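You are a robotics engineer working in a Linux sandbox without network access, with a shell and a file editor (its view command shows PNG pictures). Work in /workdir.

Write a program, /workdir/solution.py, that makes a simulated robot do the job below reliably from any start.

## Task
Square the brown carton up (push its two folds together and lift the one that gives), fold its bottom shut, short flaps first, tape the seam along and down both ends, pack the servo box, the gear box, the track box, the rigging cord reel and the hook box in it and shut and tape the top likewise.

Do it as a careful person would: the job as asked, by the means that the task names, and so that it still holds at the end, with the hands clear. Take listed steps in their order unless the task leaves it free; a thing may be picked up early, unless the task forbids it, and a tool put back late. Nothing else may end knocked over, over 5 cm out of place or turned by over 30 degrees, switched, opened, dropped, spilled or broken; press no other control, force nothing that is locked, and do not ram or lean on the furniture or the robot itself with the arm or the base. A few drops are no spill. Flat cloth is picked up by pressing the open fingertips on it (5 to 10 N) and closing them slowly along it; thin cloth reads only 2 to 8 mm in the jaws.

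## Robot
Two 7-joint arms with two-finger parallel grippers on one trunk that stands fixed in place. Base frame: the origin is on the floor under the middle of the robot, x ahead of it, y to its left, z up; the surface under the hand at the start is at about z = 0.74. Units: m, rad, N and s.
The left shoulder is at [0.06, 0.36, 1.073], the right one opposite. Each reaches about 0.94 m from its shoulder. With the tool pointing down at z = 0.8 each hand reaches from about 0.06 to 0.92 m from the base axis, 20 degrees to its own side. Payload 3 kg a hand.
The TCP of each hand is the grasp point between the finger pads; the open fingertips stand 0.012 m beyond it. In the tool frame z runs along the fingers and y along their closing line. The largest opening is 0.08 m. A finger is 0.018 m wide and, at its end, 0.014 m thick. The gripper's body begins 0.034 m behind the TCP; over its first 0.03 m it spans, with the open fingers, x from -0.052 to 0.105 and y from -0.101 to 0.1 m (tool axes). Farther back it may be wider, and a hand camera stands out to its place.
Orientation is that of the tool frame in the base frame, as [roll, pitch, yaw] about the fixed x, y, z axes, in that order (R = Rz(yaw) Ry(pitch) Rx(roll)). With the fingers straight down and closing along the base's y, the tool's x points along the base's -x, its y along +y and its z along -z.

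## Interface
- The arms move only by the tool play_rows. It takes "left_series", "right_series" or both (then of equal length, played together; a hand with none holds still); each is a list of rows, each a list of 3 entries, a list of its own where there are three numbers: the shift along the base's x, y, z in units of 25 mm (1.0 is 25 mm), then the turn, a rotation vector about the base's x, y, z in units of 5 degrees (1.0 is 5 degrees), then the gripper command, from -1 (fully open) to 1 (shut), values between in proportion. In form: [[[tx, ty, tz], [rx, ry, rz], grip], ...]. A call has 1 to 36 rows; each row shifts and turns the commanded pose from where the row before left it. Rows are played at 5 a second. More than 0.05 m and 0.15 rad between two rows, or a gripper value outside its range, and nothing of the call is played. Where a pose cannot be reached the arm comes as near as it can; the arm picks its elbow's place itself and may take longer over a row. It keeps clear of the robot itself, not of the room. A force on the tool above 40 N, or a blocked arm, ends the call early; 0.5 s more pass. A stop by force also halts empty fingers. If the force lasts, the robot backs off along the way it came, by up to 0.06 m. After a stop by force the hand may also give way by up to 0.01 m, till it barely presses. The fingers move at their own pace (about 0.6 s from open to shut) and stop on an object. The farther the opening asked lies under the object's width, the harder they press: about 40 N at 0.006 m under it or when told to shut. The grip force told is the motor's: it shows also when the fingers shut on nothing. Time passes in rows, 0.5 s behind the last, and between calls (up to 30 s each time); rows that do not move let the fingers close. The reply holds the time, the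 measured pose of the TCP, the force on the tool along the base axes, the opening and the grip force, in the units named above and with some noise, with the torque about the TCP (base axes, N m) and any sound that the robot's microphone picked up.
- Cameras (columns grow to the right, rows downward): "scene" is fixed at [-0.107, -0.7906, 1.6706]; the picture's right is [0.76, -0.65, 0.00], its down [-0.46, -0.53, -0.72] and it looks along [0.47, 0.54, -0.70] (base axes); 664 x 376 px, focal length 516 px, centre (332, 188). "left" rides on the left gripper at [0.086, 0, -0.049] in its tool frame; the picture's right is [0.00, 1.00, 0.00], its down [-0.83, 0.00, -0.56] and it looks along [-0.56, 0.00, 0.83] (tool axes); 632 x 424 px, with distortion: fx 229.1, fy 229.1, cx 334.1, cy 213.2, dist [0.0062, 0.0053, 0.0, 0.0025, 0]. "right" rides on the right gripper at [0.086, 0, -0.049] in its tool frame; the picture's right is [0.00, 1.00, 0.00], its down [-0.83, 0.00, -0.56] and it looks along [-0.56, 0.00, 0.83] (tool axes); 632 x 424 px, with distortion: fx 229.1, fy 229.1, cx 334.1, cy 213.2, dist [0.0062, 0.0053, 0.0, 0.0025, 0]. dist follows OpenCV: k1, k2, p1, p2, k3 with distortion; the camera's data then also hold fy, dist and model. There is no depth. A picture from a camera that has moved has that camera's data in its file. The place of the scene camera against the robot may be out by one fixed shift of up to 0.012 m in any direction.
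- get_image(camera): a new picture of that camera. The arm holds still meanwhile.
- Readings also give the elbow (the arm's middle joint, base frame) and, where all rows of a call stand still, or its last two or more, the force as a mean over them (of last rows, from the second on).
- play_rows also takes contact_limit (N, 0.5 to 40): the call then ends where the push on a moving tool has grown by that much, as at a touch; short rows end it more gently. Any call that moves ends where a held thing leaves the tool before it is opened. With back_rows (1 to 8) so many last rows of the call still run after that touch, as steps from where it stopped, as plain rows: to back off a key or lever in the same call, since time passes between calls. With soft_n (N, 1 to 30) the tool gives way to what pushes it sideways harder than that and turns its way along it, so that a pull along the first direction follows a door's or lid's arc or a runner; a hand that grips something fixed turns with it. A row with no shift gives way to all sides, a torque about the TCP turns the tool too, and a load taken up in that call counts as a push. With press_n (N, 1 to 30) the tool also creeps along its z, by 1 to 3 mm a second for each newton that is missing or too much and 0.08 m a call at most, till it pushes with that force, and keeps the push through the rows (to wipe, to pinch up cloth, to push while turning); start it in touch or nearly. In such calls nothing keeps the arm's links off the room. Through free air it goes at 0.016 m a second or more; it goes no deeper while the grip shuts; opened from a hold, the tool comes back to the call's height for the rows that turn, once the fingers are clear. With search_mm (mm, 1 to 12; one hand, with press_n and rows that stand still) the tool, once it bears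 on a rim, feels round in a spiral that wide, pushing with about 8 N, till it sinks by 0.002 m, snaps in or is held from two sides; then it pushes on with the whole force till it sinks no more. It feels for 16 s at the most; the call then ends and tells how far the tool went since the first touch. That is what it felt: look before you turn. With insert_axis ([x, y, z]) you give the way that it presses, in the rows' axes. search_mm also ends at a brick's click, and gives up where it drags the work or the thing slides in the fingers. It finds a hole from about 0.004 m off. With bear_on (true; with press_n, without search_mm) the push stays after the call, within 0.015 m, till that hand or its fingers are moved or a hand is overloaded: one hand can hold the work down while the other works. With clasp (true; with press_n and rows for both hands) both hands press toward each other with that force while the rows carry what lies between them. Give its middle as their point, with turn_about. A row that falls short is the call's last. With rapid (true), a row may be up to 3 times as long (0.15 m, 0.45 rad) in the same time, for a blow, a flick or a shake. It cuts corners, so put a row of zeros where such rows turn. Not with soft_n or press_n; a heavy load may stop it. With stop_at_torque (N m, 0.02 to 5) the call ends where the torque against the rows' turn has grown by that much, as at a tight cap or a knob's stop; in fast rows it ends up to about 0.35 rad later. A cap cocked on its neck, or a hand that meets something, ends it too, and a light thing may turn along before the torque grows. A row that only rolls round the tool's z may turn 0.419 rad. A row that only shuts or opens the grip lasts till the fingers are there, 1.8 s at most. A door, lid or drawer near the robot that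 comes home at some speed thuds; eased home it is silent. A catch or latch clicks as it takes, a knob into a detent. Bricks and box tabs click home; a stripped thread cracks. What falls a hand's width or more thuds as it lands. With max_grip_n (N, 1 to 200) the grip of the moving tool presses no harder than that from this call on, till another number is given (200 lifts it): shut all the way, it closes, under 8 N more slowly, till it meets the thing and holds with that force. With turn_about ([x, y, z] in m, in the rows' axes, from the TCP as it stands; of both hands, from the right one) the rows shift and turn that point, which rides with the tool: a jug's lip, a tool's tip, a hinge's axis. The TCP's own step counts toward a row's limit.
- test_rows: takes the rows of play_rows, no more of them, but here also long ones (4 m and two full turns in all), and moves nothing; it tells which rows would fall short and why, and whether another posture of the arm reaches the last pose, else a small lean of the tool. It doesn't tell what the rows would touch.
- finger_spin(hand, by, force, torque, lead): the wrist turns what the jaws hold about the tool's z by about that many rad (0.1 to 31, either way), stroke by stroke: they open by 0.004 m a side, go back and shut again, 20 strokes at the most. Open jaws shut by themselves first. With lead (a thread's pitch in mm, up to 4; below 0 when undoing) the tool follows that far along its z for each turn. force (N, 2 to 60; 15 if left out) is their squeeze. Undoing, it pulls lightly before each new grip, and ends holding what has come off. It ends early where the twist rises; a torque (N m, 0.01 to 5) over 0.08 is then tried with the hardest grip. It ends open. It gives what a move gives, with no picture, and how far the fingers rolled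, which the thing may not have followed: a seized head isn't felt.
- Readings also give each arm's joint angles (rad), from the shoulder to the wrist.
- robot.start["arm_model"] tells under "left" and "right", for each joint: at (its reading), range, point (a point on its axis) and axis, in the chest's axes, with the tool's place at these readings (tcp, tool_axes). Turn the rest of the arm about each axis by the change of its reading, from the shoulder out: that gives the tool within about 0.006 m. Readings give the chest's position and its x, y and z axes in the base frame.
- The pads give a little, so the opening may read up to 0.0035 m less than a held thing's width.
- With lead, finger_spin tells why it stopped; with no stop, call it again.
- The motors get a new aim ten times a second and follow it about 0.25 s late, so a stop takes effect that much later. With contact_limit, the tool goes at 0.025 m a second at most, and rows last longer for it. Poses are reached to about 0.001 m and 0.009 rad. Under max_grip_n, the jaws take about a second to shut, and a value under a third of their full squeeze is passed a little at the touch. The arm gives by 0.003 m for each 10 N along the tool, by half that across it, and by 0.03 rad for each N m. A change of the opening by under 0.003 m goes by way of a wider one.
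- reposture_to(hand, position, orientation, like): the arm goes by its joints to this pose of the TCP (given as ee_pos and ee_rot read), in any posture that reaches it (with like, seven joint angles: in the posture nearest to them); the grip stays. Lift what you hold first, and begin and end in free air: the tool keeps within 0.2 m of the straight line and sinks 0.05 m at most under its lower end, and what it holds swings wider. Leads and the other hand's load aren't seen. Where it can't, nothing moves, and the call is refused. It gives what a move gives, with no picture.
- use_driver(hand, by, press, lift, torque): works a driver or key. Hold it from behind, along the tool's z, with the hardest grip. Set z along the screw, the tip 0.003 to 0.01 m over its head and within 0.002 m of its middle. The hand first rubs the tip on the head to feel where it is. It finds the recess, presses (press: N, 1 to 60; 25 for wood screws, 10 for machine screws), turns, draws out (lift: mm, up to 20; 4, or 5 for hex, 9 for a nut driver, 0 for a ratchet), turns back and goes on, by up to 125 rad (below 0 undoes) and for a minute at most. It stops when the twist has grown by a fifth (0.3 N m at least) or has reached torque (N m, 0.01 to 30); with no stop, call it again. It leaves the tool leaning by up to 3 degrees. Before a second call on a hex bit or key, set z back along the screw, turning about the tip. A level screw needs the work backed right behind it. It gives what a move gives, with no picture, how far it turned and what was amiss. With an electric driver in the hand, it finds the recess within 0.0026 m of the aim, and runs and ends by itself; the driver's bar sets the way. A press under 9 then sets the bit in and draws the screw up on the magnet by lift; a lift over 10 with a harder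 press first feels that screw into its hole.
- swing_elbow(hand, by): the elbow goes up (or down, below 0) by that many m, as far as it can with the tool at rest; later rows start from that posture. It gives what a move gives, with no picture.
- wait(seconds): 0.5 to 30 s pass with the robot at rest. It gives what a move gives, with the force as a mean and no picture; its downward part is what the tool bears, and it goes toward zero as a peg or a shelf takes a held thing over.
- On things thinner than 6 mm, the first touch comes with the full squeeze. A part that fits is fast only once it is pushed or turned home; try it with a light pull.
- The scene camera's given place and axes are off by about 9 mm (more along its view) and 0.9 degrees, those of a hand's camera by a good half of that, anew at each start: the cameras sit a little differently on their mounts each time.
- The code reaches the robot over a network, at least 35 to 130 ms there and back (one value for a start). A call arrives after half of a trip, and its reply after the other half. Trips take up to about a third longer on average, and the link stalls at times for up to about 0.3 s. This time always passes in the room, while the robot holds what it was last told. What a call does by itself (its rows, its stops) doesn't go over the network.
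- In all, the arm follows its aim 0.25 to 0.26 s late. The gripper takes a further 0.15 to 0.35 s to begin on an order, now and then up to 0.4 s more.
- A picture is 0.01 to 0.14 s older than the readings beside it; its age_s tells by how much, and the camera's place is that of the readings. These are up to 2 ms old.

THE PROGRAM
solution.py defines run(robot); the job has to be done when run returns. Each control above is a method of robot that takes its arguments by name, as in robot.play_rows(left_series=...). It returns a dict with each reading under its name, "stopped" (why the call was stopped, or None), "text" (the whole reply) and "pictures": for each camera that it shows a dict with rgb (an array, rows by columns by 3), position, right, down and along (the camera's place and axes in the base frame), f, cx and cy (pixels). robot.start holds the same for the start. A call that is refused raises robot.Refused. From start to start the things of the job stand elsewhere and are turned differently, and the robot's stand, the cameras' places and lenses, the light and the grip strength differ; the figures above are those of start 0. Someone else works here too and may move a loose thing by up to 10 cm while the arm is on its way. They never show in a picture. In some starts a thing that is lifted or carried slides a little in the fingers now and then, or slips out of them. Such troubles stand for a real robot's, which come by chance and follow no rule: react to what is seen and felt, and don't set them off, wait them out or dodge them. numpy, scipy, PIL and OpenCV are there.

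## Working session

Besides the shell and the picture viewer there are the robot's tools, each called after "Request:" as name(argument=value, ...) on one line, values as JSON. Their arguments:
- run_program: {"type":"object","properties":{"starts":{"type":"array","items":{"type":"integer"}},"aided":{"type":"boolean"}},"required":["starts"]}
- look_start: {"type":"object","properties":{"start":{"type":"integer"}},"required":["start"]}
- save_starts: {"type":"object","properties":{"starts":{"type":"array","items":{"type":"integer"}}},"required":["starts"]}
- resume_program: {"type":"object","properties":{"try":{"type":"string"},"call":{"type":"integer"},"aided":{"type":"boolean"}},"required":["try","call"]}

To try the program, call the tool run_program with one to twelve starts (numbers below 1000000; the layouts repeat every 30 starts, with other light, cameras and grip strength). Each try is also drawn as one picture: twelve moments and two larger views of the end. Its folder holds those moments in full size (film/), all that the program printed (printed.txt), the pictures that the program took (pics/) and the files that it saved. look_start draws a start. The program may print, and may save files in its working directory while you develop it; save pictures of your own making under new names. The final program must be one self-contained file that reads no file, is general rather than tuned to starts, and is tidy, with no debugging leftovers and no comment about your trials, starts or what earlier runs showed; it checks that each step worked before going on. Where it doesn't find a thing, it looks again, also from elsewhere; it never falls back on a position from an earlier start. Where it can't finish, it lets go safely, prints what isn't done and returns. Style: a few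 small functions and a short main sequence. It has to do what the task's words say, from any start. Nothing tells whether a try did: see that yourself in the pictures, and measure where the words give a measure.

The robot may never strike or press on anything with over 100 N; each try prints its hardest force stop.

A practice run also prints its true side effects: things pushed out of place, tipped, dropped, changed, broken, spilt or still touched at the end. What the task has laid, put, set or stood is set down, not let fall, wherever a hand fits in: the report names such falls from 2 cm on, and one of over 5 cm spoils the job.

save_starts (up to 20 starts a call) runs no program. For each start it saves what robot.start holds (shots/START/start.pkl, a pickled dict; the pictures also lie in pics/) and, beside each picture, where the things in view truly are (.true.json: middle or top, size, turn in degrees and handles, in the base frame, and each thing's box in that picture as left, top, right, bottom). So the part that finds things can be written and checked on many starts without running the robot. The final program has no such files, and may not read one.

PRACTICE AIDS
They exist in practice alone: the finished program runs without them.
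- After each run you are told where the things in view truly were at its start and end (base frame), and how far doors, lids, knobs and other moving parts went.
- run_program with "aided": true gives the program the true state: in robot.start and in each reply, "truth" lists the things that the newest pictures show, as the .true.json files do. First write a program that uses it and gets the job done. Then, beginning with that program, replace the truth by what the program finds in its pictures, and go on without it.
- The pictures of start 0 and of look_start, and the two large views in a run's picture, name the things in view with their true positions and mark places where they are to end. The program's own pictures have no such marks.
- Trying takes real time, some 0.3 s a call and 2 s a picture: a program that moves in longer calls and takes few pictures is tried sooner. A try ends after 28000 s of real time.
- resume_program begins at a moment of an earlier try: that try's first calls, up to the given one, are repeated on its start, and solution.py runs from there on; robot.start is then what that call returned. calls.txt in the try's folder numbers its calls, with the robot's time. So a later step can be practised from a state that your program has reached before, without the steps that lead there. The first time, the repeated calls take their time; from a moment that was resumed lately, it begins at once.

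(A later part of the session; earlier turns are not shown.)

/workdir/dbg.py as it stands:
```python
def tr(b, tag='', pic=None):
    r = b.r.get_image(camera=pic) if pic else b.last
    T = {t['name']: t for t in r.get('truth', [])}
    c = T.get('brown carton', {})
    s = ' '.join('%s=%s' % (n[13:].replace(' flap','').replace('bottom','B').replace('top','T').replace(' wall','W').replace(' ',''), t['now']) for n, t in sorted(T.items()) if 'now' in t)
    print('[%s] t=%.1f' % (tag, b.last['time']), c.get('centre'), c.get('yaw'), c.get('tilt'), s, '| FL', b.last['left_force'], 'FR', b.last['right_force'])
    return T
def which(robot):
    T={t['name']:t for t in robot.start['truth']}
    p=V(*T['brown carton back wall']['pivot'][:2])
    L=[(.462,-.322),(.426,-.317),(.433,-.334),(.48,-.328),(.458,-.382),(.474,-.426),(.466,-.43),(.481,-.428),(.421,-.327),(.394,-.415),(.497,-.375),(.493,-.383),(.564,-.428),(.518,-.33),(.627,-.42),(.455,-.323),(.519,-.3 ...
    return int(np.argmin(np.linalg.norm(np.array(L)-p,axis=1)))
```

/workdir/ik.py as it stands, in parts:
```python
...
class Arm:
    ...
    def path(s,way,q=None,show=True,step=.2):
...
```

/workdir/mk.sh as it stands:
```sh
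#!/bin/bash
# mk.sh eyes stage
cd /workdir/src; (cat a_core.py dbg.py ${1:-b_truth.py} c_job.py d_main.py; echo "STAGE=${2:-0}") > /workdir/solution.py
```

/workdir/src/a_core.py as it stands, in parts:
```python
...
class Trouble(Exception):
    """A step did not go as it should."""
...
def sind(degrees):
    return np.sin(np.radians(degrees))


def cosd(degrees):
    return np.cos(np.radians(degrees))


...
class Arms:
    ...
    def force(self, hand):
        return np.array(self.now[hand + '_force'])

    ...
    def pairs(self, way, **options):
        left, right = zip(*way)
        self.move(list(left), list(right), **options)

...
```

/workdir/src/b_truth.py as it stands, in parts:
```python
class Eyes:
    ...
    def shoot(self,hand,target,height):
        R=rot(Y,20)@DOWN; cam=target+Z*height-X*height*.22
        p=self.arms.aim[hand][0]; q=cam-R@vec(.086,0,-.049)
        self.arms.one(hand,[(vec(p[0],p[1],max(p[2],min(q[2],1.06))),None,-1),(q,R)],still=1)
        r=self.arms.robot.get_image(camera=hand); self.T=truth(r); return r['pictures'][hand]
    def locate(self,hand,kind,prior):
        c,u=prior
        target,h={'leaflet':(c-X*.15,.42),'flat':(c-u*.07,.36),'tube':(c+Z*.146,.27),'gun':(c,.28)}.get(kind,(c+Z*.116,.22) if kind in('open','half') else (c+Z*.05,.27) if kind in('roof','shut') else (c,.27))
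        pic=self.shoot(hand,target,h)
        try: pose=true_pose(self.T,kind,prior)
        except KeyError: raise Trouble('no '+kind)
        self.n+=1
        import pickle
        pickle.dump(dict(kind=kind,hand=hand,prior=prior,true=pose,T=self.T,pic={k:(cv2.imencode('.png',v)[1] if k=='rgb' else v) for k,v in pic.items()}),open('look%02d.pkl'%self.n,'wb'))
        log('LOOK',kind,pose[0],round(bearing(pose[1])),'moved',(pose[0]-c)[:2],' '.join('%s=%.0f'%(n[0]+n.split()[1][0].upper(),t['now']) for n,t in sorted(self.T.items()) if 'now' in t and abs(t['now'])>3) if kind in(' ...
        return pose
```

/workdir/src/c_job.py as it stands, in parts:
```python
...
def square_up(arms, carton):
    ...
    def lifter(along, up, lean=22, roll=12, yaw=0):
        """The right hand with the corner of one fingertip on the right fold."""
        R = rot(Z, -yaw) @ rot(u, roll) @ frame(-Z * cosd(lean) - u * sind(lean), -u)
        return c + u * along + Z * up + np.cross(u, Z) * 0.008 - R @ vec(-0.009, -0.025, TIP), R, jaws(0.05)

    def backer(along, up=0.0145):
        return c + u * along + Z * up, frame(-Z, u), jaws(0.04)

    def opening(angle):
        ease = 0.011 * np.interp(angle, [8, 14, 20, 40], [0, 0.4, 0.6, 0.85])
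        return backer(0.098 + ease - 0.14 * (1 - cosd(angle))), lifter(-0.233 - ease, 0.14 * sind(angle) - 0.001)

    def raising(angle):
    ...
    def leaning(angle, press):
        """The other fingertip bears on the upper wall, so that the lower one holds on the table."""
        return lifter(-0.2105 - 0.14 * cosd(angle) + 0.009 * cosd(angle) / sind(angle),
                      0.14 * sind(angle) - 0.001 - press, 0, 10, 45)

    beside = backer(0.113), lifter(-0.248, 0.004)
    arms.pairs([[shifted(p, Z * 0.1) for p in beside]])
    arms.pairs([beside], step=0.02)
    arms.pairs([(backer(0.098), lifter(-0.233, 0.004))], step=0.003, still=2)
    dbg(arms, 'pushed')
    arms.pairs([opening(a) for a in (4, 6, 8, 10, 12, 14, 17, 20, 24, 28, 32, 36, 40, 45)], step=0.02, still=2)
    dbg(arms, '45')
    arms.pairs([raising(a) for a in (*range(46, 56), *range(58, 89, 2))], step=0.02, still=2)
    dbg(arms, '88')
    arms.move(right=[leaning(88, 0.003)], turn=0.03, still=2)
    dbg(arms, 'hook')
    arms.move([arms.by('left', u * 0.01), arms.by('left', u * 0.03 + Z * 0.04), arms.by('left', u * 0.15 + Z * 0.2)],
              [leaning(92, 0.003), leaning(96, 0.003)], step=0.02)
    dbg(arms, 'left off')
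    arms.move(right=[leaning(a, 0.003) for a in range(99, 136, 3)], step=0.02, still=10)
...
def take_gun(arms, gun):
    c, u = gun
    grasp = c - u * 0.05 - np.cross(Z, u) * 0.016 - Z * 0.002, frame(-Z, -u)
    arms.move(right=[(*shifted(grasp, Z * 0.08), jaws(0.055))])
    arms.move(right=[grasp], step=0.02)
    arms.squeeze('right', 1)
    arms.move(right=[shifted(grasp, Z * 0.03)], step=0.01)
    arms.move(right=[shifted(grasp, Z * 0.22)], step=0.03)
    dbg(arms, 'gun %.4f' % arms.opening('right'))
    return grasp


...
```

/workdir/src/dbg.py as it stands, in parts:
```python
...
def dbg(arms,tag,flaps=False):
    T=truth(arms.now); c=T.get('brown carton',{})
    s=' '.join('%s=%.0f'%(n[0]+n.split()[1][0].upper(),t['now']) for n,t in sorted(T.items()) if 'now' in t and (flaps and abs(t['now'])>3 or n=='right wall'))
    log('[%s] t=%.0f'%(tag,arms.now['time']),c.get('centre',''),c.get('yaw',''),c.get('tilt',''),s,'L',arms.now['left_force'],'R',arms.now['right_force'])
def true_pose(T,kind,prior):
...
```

View /workdir/v/a.png

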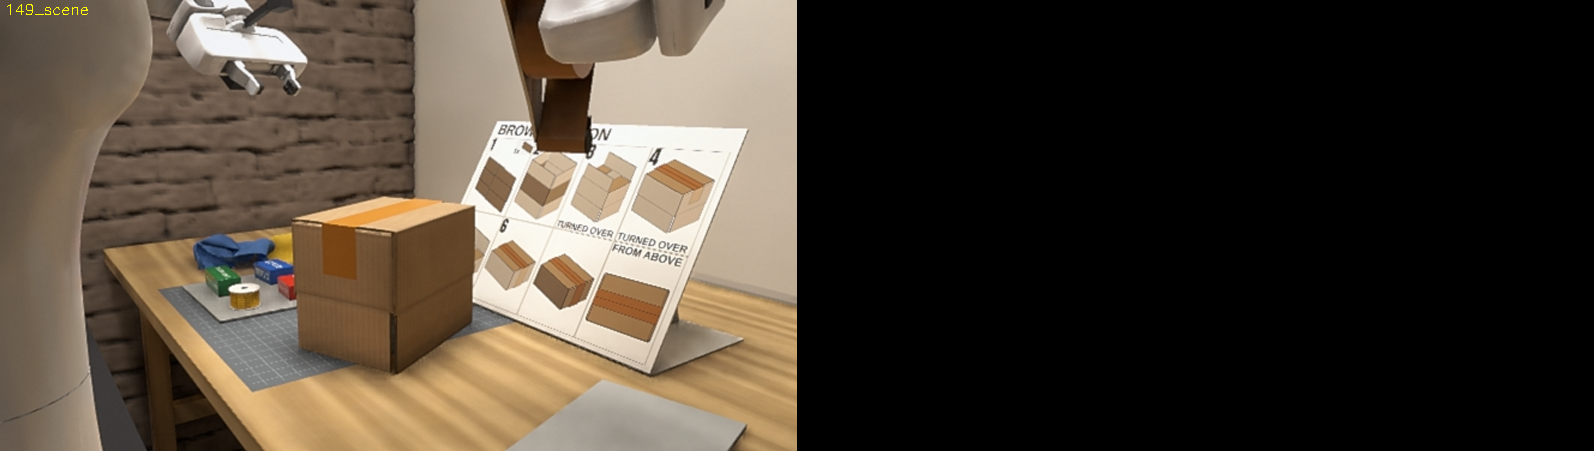

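```bash
cd /workdir && for r in 005 006 007 008 009 010 011 012 013; do for d in runs/${r}*; do echo "== $d"; cat $d/log.txt $d/printed.txt 2>/dev/null | grep -v "^   " | head -9 | cut -c1-150; done; done
```

```text
== runs/005_start3
[-0.0013 -0.1191 -0.0002] 1.2
[-0.0012 -0.1189  0.    ] 2.0
[-0.0012 -0.1188 -0.0001] 2.7
[-0.0028  0.0014  0.0014] 3.9
[-0.0028  0.0014  0.0014] 4.7
[-0.0028  0.0014  0.0014] 5.8
time: 10.7
left_ee_pos: [0.4746, 0.0266, 0.7524]
left_ee_rot: [-3.14, 0.003, 1.588]
== runs/006_start3
STOP stopped in row 9 (right hand): the force on the tool changed by as much as was asked; the commanded pose now lies on the row's line, as far along
[ 0.1121 -0.0009  0.0143] [-0.2453  0.0016  0.0132]
[touch] t=7.3 [0.477, -0.085, 0.742] -89.0 0 backT=0.0 backW=178.0 frontT=0.0 leftB=0.0 leftT=0.0 leftW=2.0 rightB=-0.0 rightW=2.0 | FL [0.8, 0.8, -0.
[ 0.1126 -0.0007  0.014 ] [-0.2444  0.0017  0.0206]
[5] t=8.3 [0.477, -0.084, 0.744] -89.0 1 backT=0.0 backW=178.0 frontT=0.0 leftB=0.0 leftT=0.0 leftW=2.0 rightB=-0.0 rightW=2.0 | FL [0.0, 1.6, -0.2] F
[ 0.1135 -0.0007  0.0141] [-0.2437  0.0015  0.0283]
[8] t=9.3 [0.477, -0.083, 0.746] -89.0 2 backT=0.0 backW=178.0 frontT=0.0 leftB=0.0 leftT=0.0 leftW=2.0 rightB=-0.0 rightW=2.0 | FL [0.0, 4.1, -0.4] F
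[ 0.1148 -0.0004  0.0142] [-0.2412  0.0021  0.0397]
[12] t=10.5 [0.477, -0.082, 0.749] -89.0 4 backT=0.0 backW=178.0 frontT=0.0 leftB=0.0 leftT=0.0 leftW=2.0 rightB=-0.0 rightW=2.0 | FL [-0.2, 7.1, 1.3]
== runs/007_start11
STOP stopped in row 4 (right hand): the force on the tool changed by as much as was asked; the commanded pose now lies on the row's line, as far along
[ 0.1129 -0.0008  0.0133] [-0.2559 -0.0001  0.015 ]
[touch] t=6.2 [0.505, -0.143, 0.742] -93.0 0 backW=178.0 frontB=0.0 frontT=0.0 leftB=0.0 leftT=0.0 leftW=2.0 | FL [0.2, -0.3, 0.4] FR [0.7, -0.7, -0.1
[ 0.1118 -0.001   0.0134] [-0.255   0.0001  0.0152] None
[push] t=7.5 [0.505, -0.143, 0.742] -93.0 0 backB=0.0 frontB=0.0 frontT=0.0 leftB=0.0 leftT=0.0 leftW=2.0 | FL [0.4, -0.1, 0.6] FR [0.0, -0.5, 0.6]
[ 0.1111 -0.0012  0.0132] [-0.253   0.0003  0.0151] None
[push] t=8.5 [0.505, -0.143, 0.742] -93.0 0 backB=0.0 frontB=0.0 frontT=0.0 leftB=0.0 leftT=0.0 leftW=2.0 | FL [1.0, 0.4, 0.2] FR [-0.6, -0.2, 0.2]
[ 0.1107 -0.0002  0.0177] [-0.2532 -0.0005  0.0184] None
[both] t=9.6 [0.505, -0.143, 0.742] -93.0 0 backB=0.0 frontB=0.0 frontT=0.0 leftB=0.0 leftT=0.0 leftW=2.0 | FL [0.8, 0.6, 1.1] FR [0.7, 0.7, 0.1]
== runs/007_start3
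STOP stopped in row 11 (right hand): the force on the tool changed by as much as was asked; the commanded pose now lies on the row's line, as far alon
[0.1144 0.0004 0.0148] [-0.2432  0.0003  0.0132]
[touch] t=11.1 [0.477, -0.082, 0.742] -89.0 0 backT=0.0 backW=178.0 frontT=0.0 leftB=0.0 leftT=0.0 leftW=2.0 rightB=-0.0 rightW=2.0 | FL [0.1, 0.4, -0
[0.1143 0.0003 0.0148] [-0.2431  0.0007  0.0133] None
[push] t=12.3 [0.477, -0.082, 0.742] -89.0 0 backT=0.0 backW=178.0 frontB=0.0 frontT=0.0 leftB=0.0 leftT=0.0 leftW=2.0 rightB=-0.0 rightT=-0.0 rightW=
[0.1146 0.0008 0.0148] [-0.2428  0.0001  0.0133] None
[push] t=13.2 [0.477, -0.082, 0.742] -89.0 0 backT=0.0 backW=178.0 frontB=0.0 frontT=0.0 leftB=0.0 leftT=0.0 leftW=2.0 rightB=-0.0 rightT=-0.0 rightW=
[0.1146 0.001  0.0148] [-0.2427  0.0003  0.0133] None
[push] t=14.2 [0.477, -0.082, 0.742] -89.0 0 backT=0.0 backW=178.0 frontB=0.0 frontT=0.0 leftB=0.0 leftT=0.0 leftW=2.0 rightB=-0.0 rightT=-0.0 rightW=
== runs/007_start4
STOP stopped in row 11 (right hand): the force on the tool changed by as much as was asked; the commanded pose now lies on the row's line, as far alon
[0.1144 0.0001 0.0152] [-0.2433  0.0006  0.0133]
[touch] t=7.8 [0.472, -0.136, 0.742] -93.0 0 backB=0.0 backT=0.0 backW=178.0 frontB=0.0 frontT=0.0 leftB=0.0 leftT=0.0 leftW=2.0 | FL [0.6, 1.2, 0.5] 
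[0.1142 0.0001 0.0154] [-0.2434  0.0004  0.013 ] None
[push] t=9.2 [0.472, -0.137, 0.742] -93.0 0 backT=0.0 backW=178.0 leftB=0.0 leftT=0.0 leftW=2.0 rightB=-0.0 rightT=-0.0 rightW=2.0 | FL [0.8, 2.8, 1.6
[0.1143 0.0006 0.0154] [-0.2432  0.0005  0.0129] None
[push] t=10.2 [0.472, -0.136, 0.742] -93.0 0 backT=0.0 backW=178.0 leftB=0.0 leftT=0.0 leftW=2.0 rightB=-0.0 rightT=-0.0 rightW=2.0 | FL [-0.2, 6.6, 0
[0.1146 0.0005 0.0152] [-0.2428  0.0003  0.0131] None
[push] t=11.3 [0.472, -0.136, 0.742] -93.0 0 backT=0.0 backW=178.0 leftB=0.0 leftT=0.0 leftW=2.0 rightB=-0.0 rightT=-0.0 rightW=2.0 | FL [0.2, 10.5, 0
== runs/008_start3
VAR 0 0.002 0 0.002 [-0.0005  0.0003  0.0003] [-0.0015 -0.0006 -0.0005]
[0] t=7.5 [0.478, -0.088, 0.742] -89.0 0 bW=178 lW=2 rW=2 | FL [-0.9, 4.1, 1.6] FR [-0.2, -3.6, 0.6]
[1] t=8.5 [0.478, -0.088, 0.742] -89.0 0 bW=178 lW=2 rW=2 | FL [-1.0, 6.9, 2.2] FR [1.2, -8.3, -0.7]
[2] t=9.5 [0.478, -0.089, 0.742] -89.0 0 bW=178 lW=2 rW=2 | FL [-0.8, 14.7, 4.2] FR [1.8, -14.5, -0.8]
[3] t=10.4 [0.478, -0.088, 0.742] -89.0 0 bW=178 lW=2 rW=2 | FL [-2.1, 17.2, 5.0] FR [0.8, -18.4, 0.3]
[4] t=11.4 [0.478, -0.088, 0.742] -89.0 0 bW=177 lW=3 rW=3 | FL [-0.9, 22.1, 5.0] FR [0.2, -25.1, 0.5]
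[5] t=12.4 [0.479, -0.088, 0.742] -89.0 0 bW=177 lW=3 rW=3 | FL [-3.1, 27.1, 6.5] FR [0.4, -30.7, 1.0]
[rel] t=13.4 [0.477, -0.088, 0.742] -89.0 0 bW=178 lW=2 | FL [0.1, 0.8, 0.5] FR [-0.3, 0.0, 0.7]
STOP stopped in row 2 (left hand): the force on the tool passed its limit at 40 N (the readings are from after the stop); the commanded pose is now th
== runs/009_start3
[pre] t=6.7 [0.478, -0.088, 0.742] -89.0 0 bW=178 lW=2 rW=2 | FL [-3.0, 25.6, 10.1] FR [1.0, -28.2, 0.3]
[3] t=8.0 [0.478, -0.088, 0.742] -89.0 0 bW=177 lW=3 rW=3 | FL [-2.3, 25.8, 8.8] FR [1.1, -26.0, 1.8]
[4] t=9.1 [0.479, -0.088, 0.742] -89.0 0 bW=176 lW=4 rW=4 | FL [-2.2, 26.3, 9.4] FR [0.2, -26.1, 0.9]
[5] t=10.3 [0.479, -0.088, 0.742] -89.0 0 bW=175 lW=5 rW=5 | FL [-2.0, 26.5, 9.0] FR [0.2, -25.4, 1.0]
[7] t=11.7 [0.479, -0.088, 0.742] -89.0 0 bW=173 lW=7 rW=7 | FL [-2.0, 27.0, 10.7] FR [0.4, -28.7, 1.9]
[10] t=13.2 [0.479, -0.088, 0.742] -89.0 0 bW=170 lW=10 rW=10 | FL [-3.0, 21.6, 8.3] FR [0.6, -23.0, 2.7]
[14] t=15.0 [0.479, -0.087, 0.742] -89.0 0 bW=166 lW=14 rW=14 | FL [0.6, 17.0, 5.3] FR [0.7, -17.4, 2.2]
[20] t=17.0 [0.479, -0.087, 0.742] -89.0 0 bW=160 lW=20 rW=20 | FL [-0.4, 12.2, 3.4] FR [0.7, -11.0, 1.4]
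[27] t=19.1 [0.479, -0.087, 0.742] -89.0 0 bW=153 lW=27 rW=27 | FL [-0.2, 10.7, 4.3] FR [0.3, -9.0, 2.1]
== runs/010_start3
[45] t=18.4 [0.479, -0.088, 0.742] -89.0 0 bW=135 lW=45 rW=45 | FL [0.2, 5.5, 1.1] FR [0.4, -6.1, 3.0]
[50] t=19.9 [0.479, -0.088, 0.742] -89.0 0 bW=132 lW=48 rW=48 | FL [-0.1, 3.5, 0.2] FR [-0.4, -2.8, 1.3]
[55] t=21.4 [0.479, -0.083, 0.744] -89.0 1 bW=130 lW=50 rW=50 | FL [-0.5, 4.2, 0.0] FR [-0.1, -5.1, 0.1]
[60] t=23.0 [0.478, -0.078, 0.746] -89.0 2 bW=129 lW=51 rW=51 | FL [-0.4, 6.8, 2.7] FR [0.1, -7.9, 0.2]
[65] t=24.6 [0.478, -0.077, 0.745] -89.0 2 bW=124 lW=56 rW=56 | FL [-2.1, 8.4, 6.6] FR [0.9, -10.0, 0.6]
[70] t=26.2 [0.478, -0.077, 0.744] -90.0 2 bW=118 lW=62 rW=62 | FL [-3.5, 9.9, 12.2] FR [1.1, -10.3, 0.4]
[75] t=27.7 [0.478, -0.077, 0.743] -90.0 1 bW=112 lW=68 rW=68 | FL [-2.9, 14.3, 13.3] FR [1.2, -11.3, 0.9]
[80] t=29.3 [0.478, -0.078, 0.742] -90.0 0 bW=106 lW=74 rW=74 | FL [-3.2, 16.4, 16.2] FR [1.1, -12.8, 0.2]
[85] t=30.9 [0.478, -0.08, 0.742] -90.0 0 bW=100 lW=80 rW=80 | FL [-1.6, 17.9, 15.1] FR [1.1, -10.9, 2.3]
== runs/011_start3
[45] t=10.1 [0.479, -0.129, 0.742] -89.0 0 bW=134 lW=46 rW=46 | FL [-1.1, 6.6, 2.1] FR [0.5, -4.3, 1.4]
STOP stopped in row 15 (left hand): the force on the tool passed its limit at 45 N (the readings are from after the stop); the commanded pose is now t
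[87] t=13.5 [0.482, -0.162, 0.742] -90.0 0 bW=124 lW=56 rW=56 | FL [-1.0, 6.9, 2.6] FR [0.2, -7.1, 0.2]
[dn] t=14.8 [0.483, -0.162, 0.742] -90.0 0 bW=124 lW=56 rW=56 | FL [-1.0, 6.8, 3.6] FR [0.1, -6.9, 1.5]
[dn] t=15.9 [0.483, -0.162, 0.742] -90.0 0 bW=124 lW=56 rW=56 | FL [-1.7, 6.7, 3.5] FR [-1.6, -8.0, 3.4]
[dn] t=17.1 [0.483, -0.161, 0.742] -90.0 0 bW=125 lW=55 rW=55 | FL [-1.5, 6.3, 4.5] FR [-1.0, -9.3, 6.0]
[dn] t=18.3 [0.483, -0.161, 0.742] -90.0 0 bW=125 lW=55 rW=55 | FL [-0.9, 7.9, 3.7] FR [-0.1, -12.7, 8.9]
[dn] t=19.4 [0.483, -0.161, 0.742] -90.0 0 bW=125 lW=55 rW=55 | FL [-0.7, 7.7, 3.6] FR [-1.0, -13.4, 13.1]
[leftoff] t=21.2 [0.482, -0.126, 0.742] -90.0 0 bW=160 lW=20 rW=20 | FL [0.4, 0.1, -0.5] FR [0.1, 0.4, -0.1]
== runs/012_start3
[pre] t=6.7 [0.478, -0.089, 0.742] -89.0 0 bW=178 lW=2 rW=2 | FL [-2.7, 22.5, 6.6] FR [0.2, -25.0, 3.2]
[45] t=10.1 [0.479, -0.13, 0.742] -89.0 0 bW=134 lW=46 rW=46 | FL [0.6, 4.4, 1.9] FR [0.0, -3.3, 1.2]
[57] t=12.0 [0.479, -0.144, 0.745] -89.0 2 bW=129 lW=51 rW=51 | FL [0.3, 9.9, 2.2] FR [-0.2, -8.2, 0.3]
[69] t=13.7 [0.48, -0.159, 0.746] -90.0 2 bW=124 lW=56 rW=56 | FL [-0.4, 19.3, 8.8] FR [0.9, -14.4, 1.8]
[78] t=15.3 [0.482, -0.179, 0.743] -90.0 1 bW=113 lW=67 rW=67 | FL [-1.8, 23.7, 15.6] FR [2.3, -17.5, 0.8]
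[87] t=16.9 [0.482, -0.199, 0.742] -91.0 0 bW=104 lW=76 rW=76 | FL [-2.0, 28.2, 18.6] FR [0.2, -20.0, 5.4]
[leftoff] t=19.4 [0.479, -0.14, 0.742] -89.0 0 bW=154 rW=26 | FL [-0.2, 0.0, 0.7] FR [0.5, -0.2, -0.4]
[108] t=21.5 [0.479, -0.14, 0.742] -89.0 0 bW=154 lW=26 rW=26 | FL [-0.9, 0.9, 0.7] FR [-0.8, -0.5, -0.1]
[136] t=23.9 [0.479, -0.14, 0.742] -89.0 0 bW=154 lW=26 rW=26 | FL [0.5, 0.1, 0.5] FR [-0.3, -0.4, -0.5]
== runs/013_start3
[pre] t=6.5 [0.478, -0.089, 0.742] -89.0 0 bW=178 lW=2 rW=2 | FL [-3.7, 22.9, 9.4] FR [0.1, -24.3, 3.3]
[45] t=9.9 [0.479, -0.13, 0.742] -89.0 0 bW=135 lW=45 rW=45 | FL [0.4, 5.1, 1.3] FR [0.4, -4.1, 1.8]
[57] t=11.7 [0.479, -0.149, 0.743] -89.0 1 bW=126 lW=54 rW=54 | FL [-0.3, 8.5, 0.9] FR [0.3, -7.4, 0.6]
[69] t=13.5 [0.48, -0.177, 0.742] -89.0 0 bW=112 lW=68 rW=68 | FL [-0.5, 10.3, 4.2] FR [0.1, -9.1, 0.8]
[78] t=15.1 [0.481, -0.198, 0.742] -90.0 0 bW=104 lW=76 rW=76 | FL [-1.0, 13.9, 5.7] FR [1.1, -9.3, 1.5]
[93] t=17.1 [0.481, -0.238, 0.742] -89.0 0 bW=87 lW=93 rW=93 | FL [0.0, 12.8, 2.2] FR [1.7, -10.1, 2.6]
[0.125] t=18.6 [0.481, -0.237, 0.742] -89.0 0 bW=87 lW=93 rW=93 | FL [-0.7, 12.4, 0.4] FR [0.2, -9.9, 9.8]
[leftoff] t=21.2 [0.478, -0.157, 0.742] -89.0 0 bW=139 rW=41 | FL [-0.1, 0.8, -0.6] FR [0.2, -0.4, -0.7]
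[108] t=23.2 [0.478, -0.157, 0.742] -89.0 0 bW=139 rW=41 | FL [-0.1, -0.7, -0.6] FR [-0.3, -0.5, -0.3]
```

```bash
cd /workdir && python3 - <<'E'
s=open('src/c_job.py').read()
s=s.replace('''    def opening(angle):
        ease = 0.011 * np.interp(angle, [8, 14, 20, 40], [0, 0.4, 0.6, 0.85])
        return backer(0.098 + ease - 0.14 * (1 - cosd(angle))), lifter(-0.233 - ease, 0.14 * sind(angle) - 0.001)
''','''    def opening(angle, depth):
        depth *= np.interp(angle, [8, 14, 20, 40], [1, 0.6, 0.38, 0.13])
        return backer(0.109 - depth - 0.14 * (1 - cosd(angle))), lifter(-0.244 + depth, 0.14 * sind(angle) - 0.001)

    def push():
        return (arms.force('left') - arms.force('right')) @ u / 2
''')
s=s.replace('''    arms.pairs([(backer(0.098), lifter(-0.233, 0.004))], step=0.003, still=2)
    dbg(arms, 'pushed')
    arms.pairs([opening(a) for a in (4, 6, 8, 10, 12, 14, 17, 20, 24, 28, 32, 36, 40, 45)], step=0.02, still=2)
''','''    depth = 0.011
    for _ in range(3):
        arms.pairs([opening(2, depth)], step=0.003, still=2)
        dbg(arms, 'pushed %.4f' % depth)
        if push() > 27:
            break
        depth += (29 - push()) / 2000
    arms.pairs([opening(a, depth) for a in (3, 4, 5, 6, 8)], step=0.02, still=2)
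    dbg(arms, '8')
    arms.pairs([opening(a, depth) for a in (10, 12, 14, 17, 20, 24)], step=0.02, still=2)
    dbg(arms, '24')
    arms.pairs([opening(a, depth) for a in (28, 32, 36, 40, 45)], step=0.02, still=2)
''')
s=s.replace("dbg(arms, 'gun %.4f' % arms.opening('right'))","dbg(arms, 'gun %.4f %.0fN' % (arms.opening('right'), arms.now['right_finger_force']))")
open('src/c_job.py','w').write(s)
s=open('src/b_truth.py').read()
s=s.replace("'leaflet':(c-X*.15,.42)","'leaflet':(c-X*.07,.44)")
s=s.replace("        except KeyError: raise Trouble('no '+kind)","""        except KeyError:
            if kind!='leaflet': raise Trouble('no '+kind)
            self.shoot(hand,target+X*.1-Y*.05,h); pose=true_pose(self.T,kind,prior)""")
open('src/b_truth.py','w').write(s)
E
./mk.sh; cat > looks.py <<'E'
import pickle,glob,cv2,numpy as np
def load(f):
    d=pickle.load(open(f,'rb')); d['pic']['rgb']=cv2.imdecode(d['pic']['rgb'],1); d['file']=f; return d
def every(pat='*'):
    for f in sorted(glob.glob('/workdir/runs/%s/look*.pkl'%pat)): yield load(f)
E
python3 - <<'E'
import sys; sys.path.insert(0,'/workdir')
from looks import *
L=list(every('040_start3'))
print([(i,d['kind']) for i,d in enumerate(L)])
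ims=[L[i]['pic']['rgb'][::-1,::-1,::-1] for i in (0,1,2,3,4,7)]
cv2.imwrite('/workdir/v/a.png',np.vstack([np.hstack(ims[:2]),np.hstack(ims[2:4]),np.hstack(ims[4:])]))
print({k:v for k,v in L[0]['pic'].items() if k!='rgb'})
E
```

```text
[(0, 'leaflet'), (1, 'flat'), (2, 'tube'), (3, 'open'), (4, 'half'), (5, 'half'), (6, 'gun'), (7, 'roof'), (8, 'shut'), (9, 'open'), (10, 'gear box'), (11, 'open'), (12, 'servo box'), (13, 'open'), (14, 'track box'), (15, 'open'), (16, 'hook box'), (17, 'open'), (18, 'rigging cord reel'), (19, 'open'), (20, 'open'), (21, 'open'), (22, 'half'), (23, 'half'), (24, 'gun'), (25, 'roof'), (26, 'shut')]
{'position': array([ 0.475 , -0.1996,  1.1591]), 'right': array([ 2.e-04,  1.e+00, -7.e-04]), 'down': array([0.9696, 0.    , 0.2449]), 'along': array([ 2.449e-01, -7.000e-04, -9.696e-01]), 'f': 229.1, 'cx': 334.1, 'cy': 213.2, 'fy': 229.1, 'dist': array([0.0062, 0.0053, 0.    , 0.0025, 0.    ]), 'model': 'radial', 'age_s': 0.038}
```

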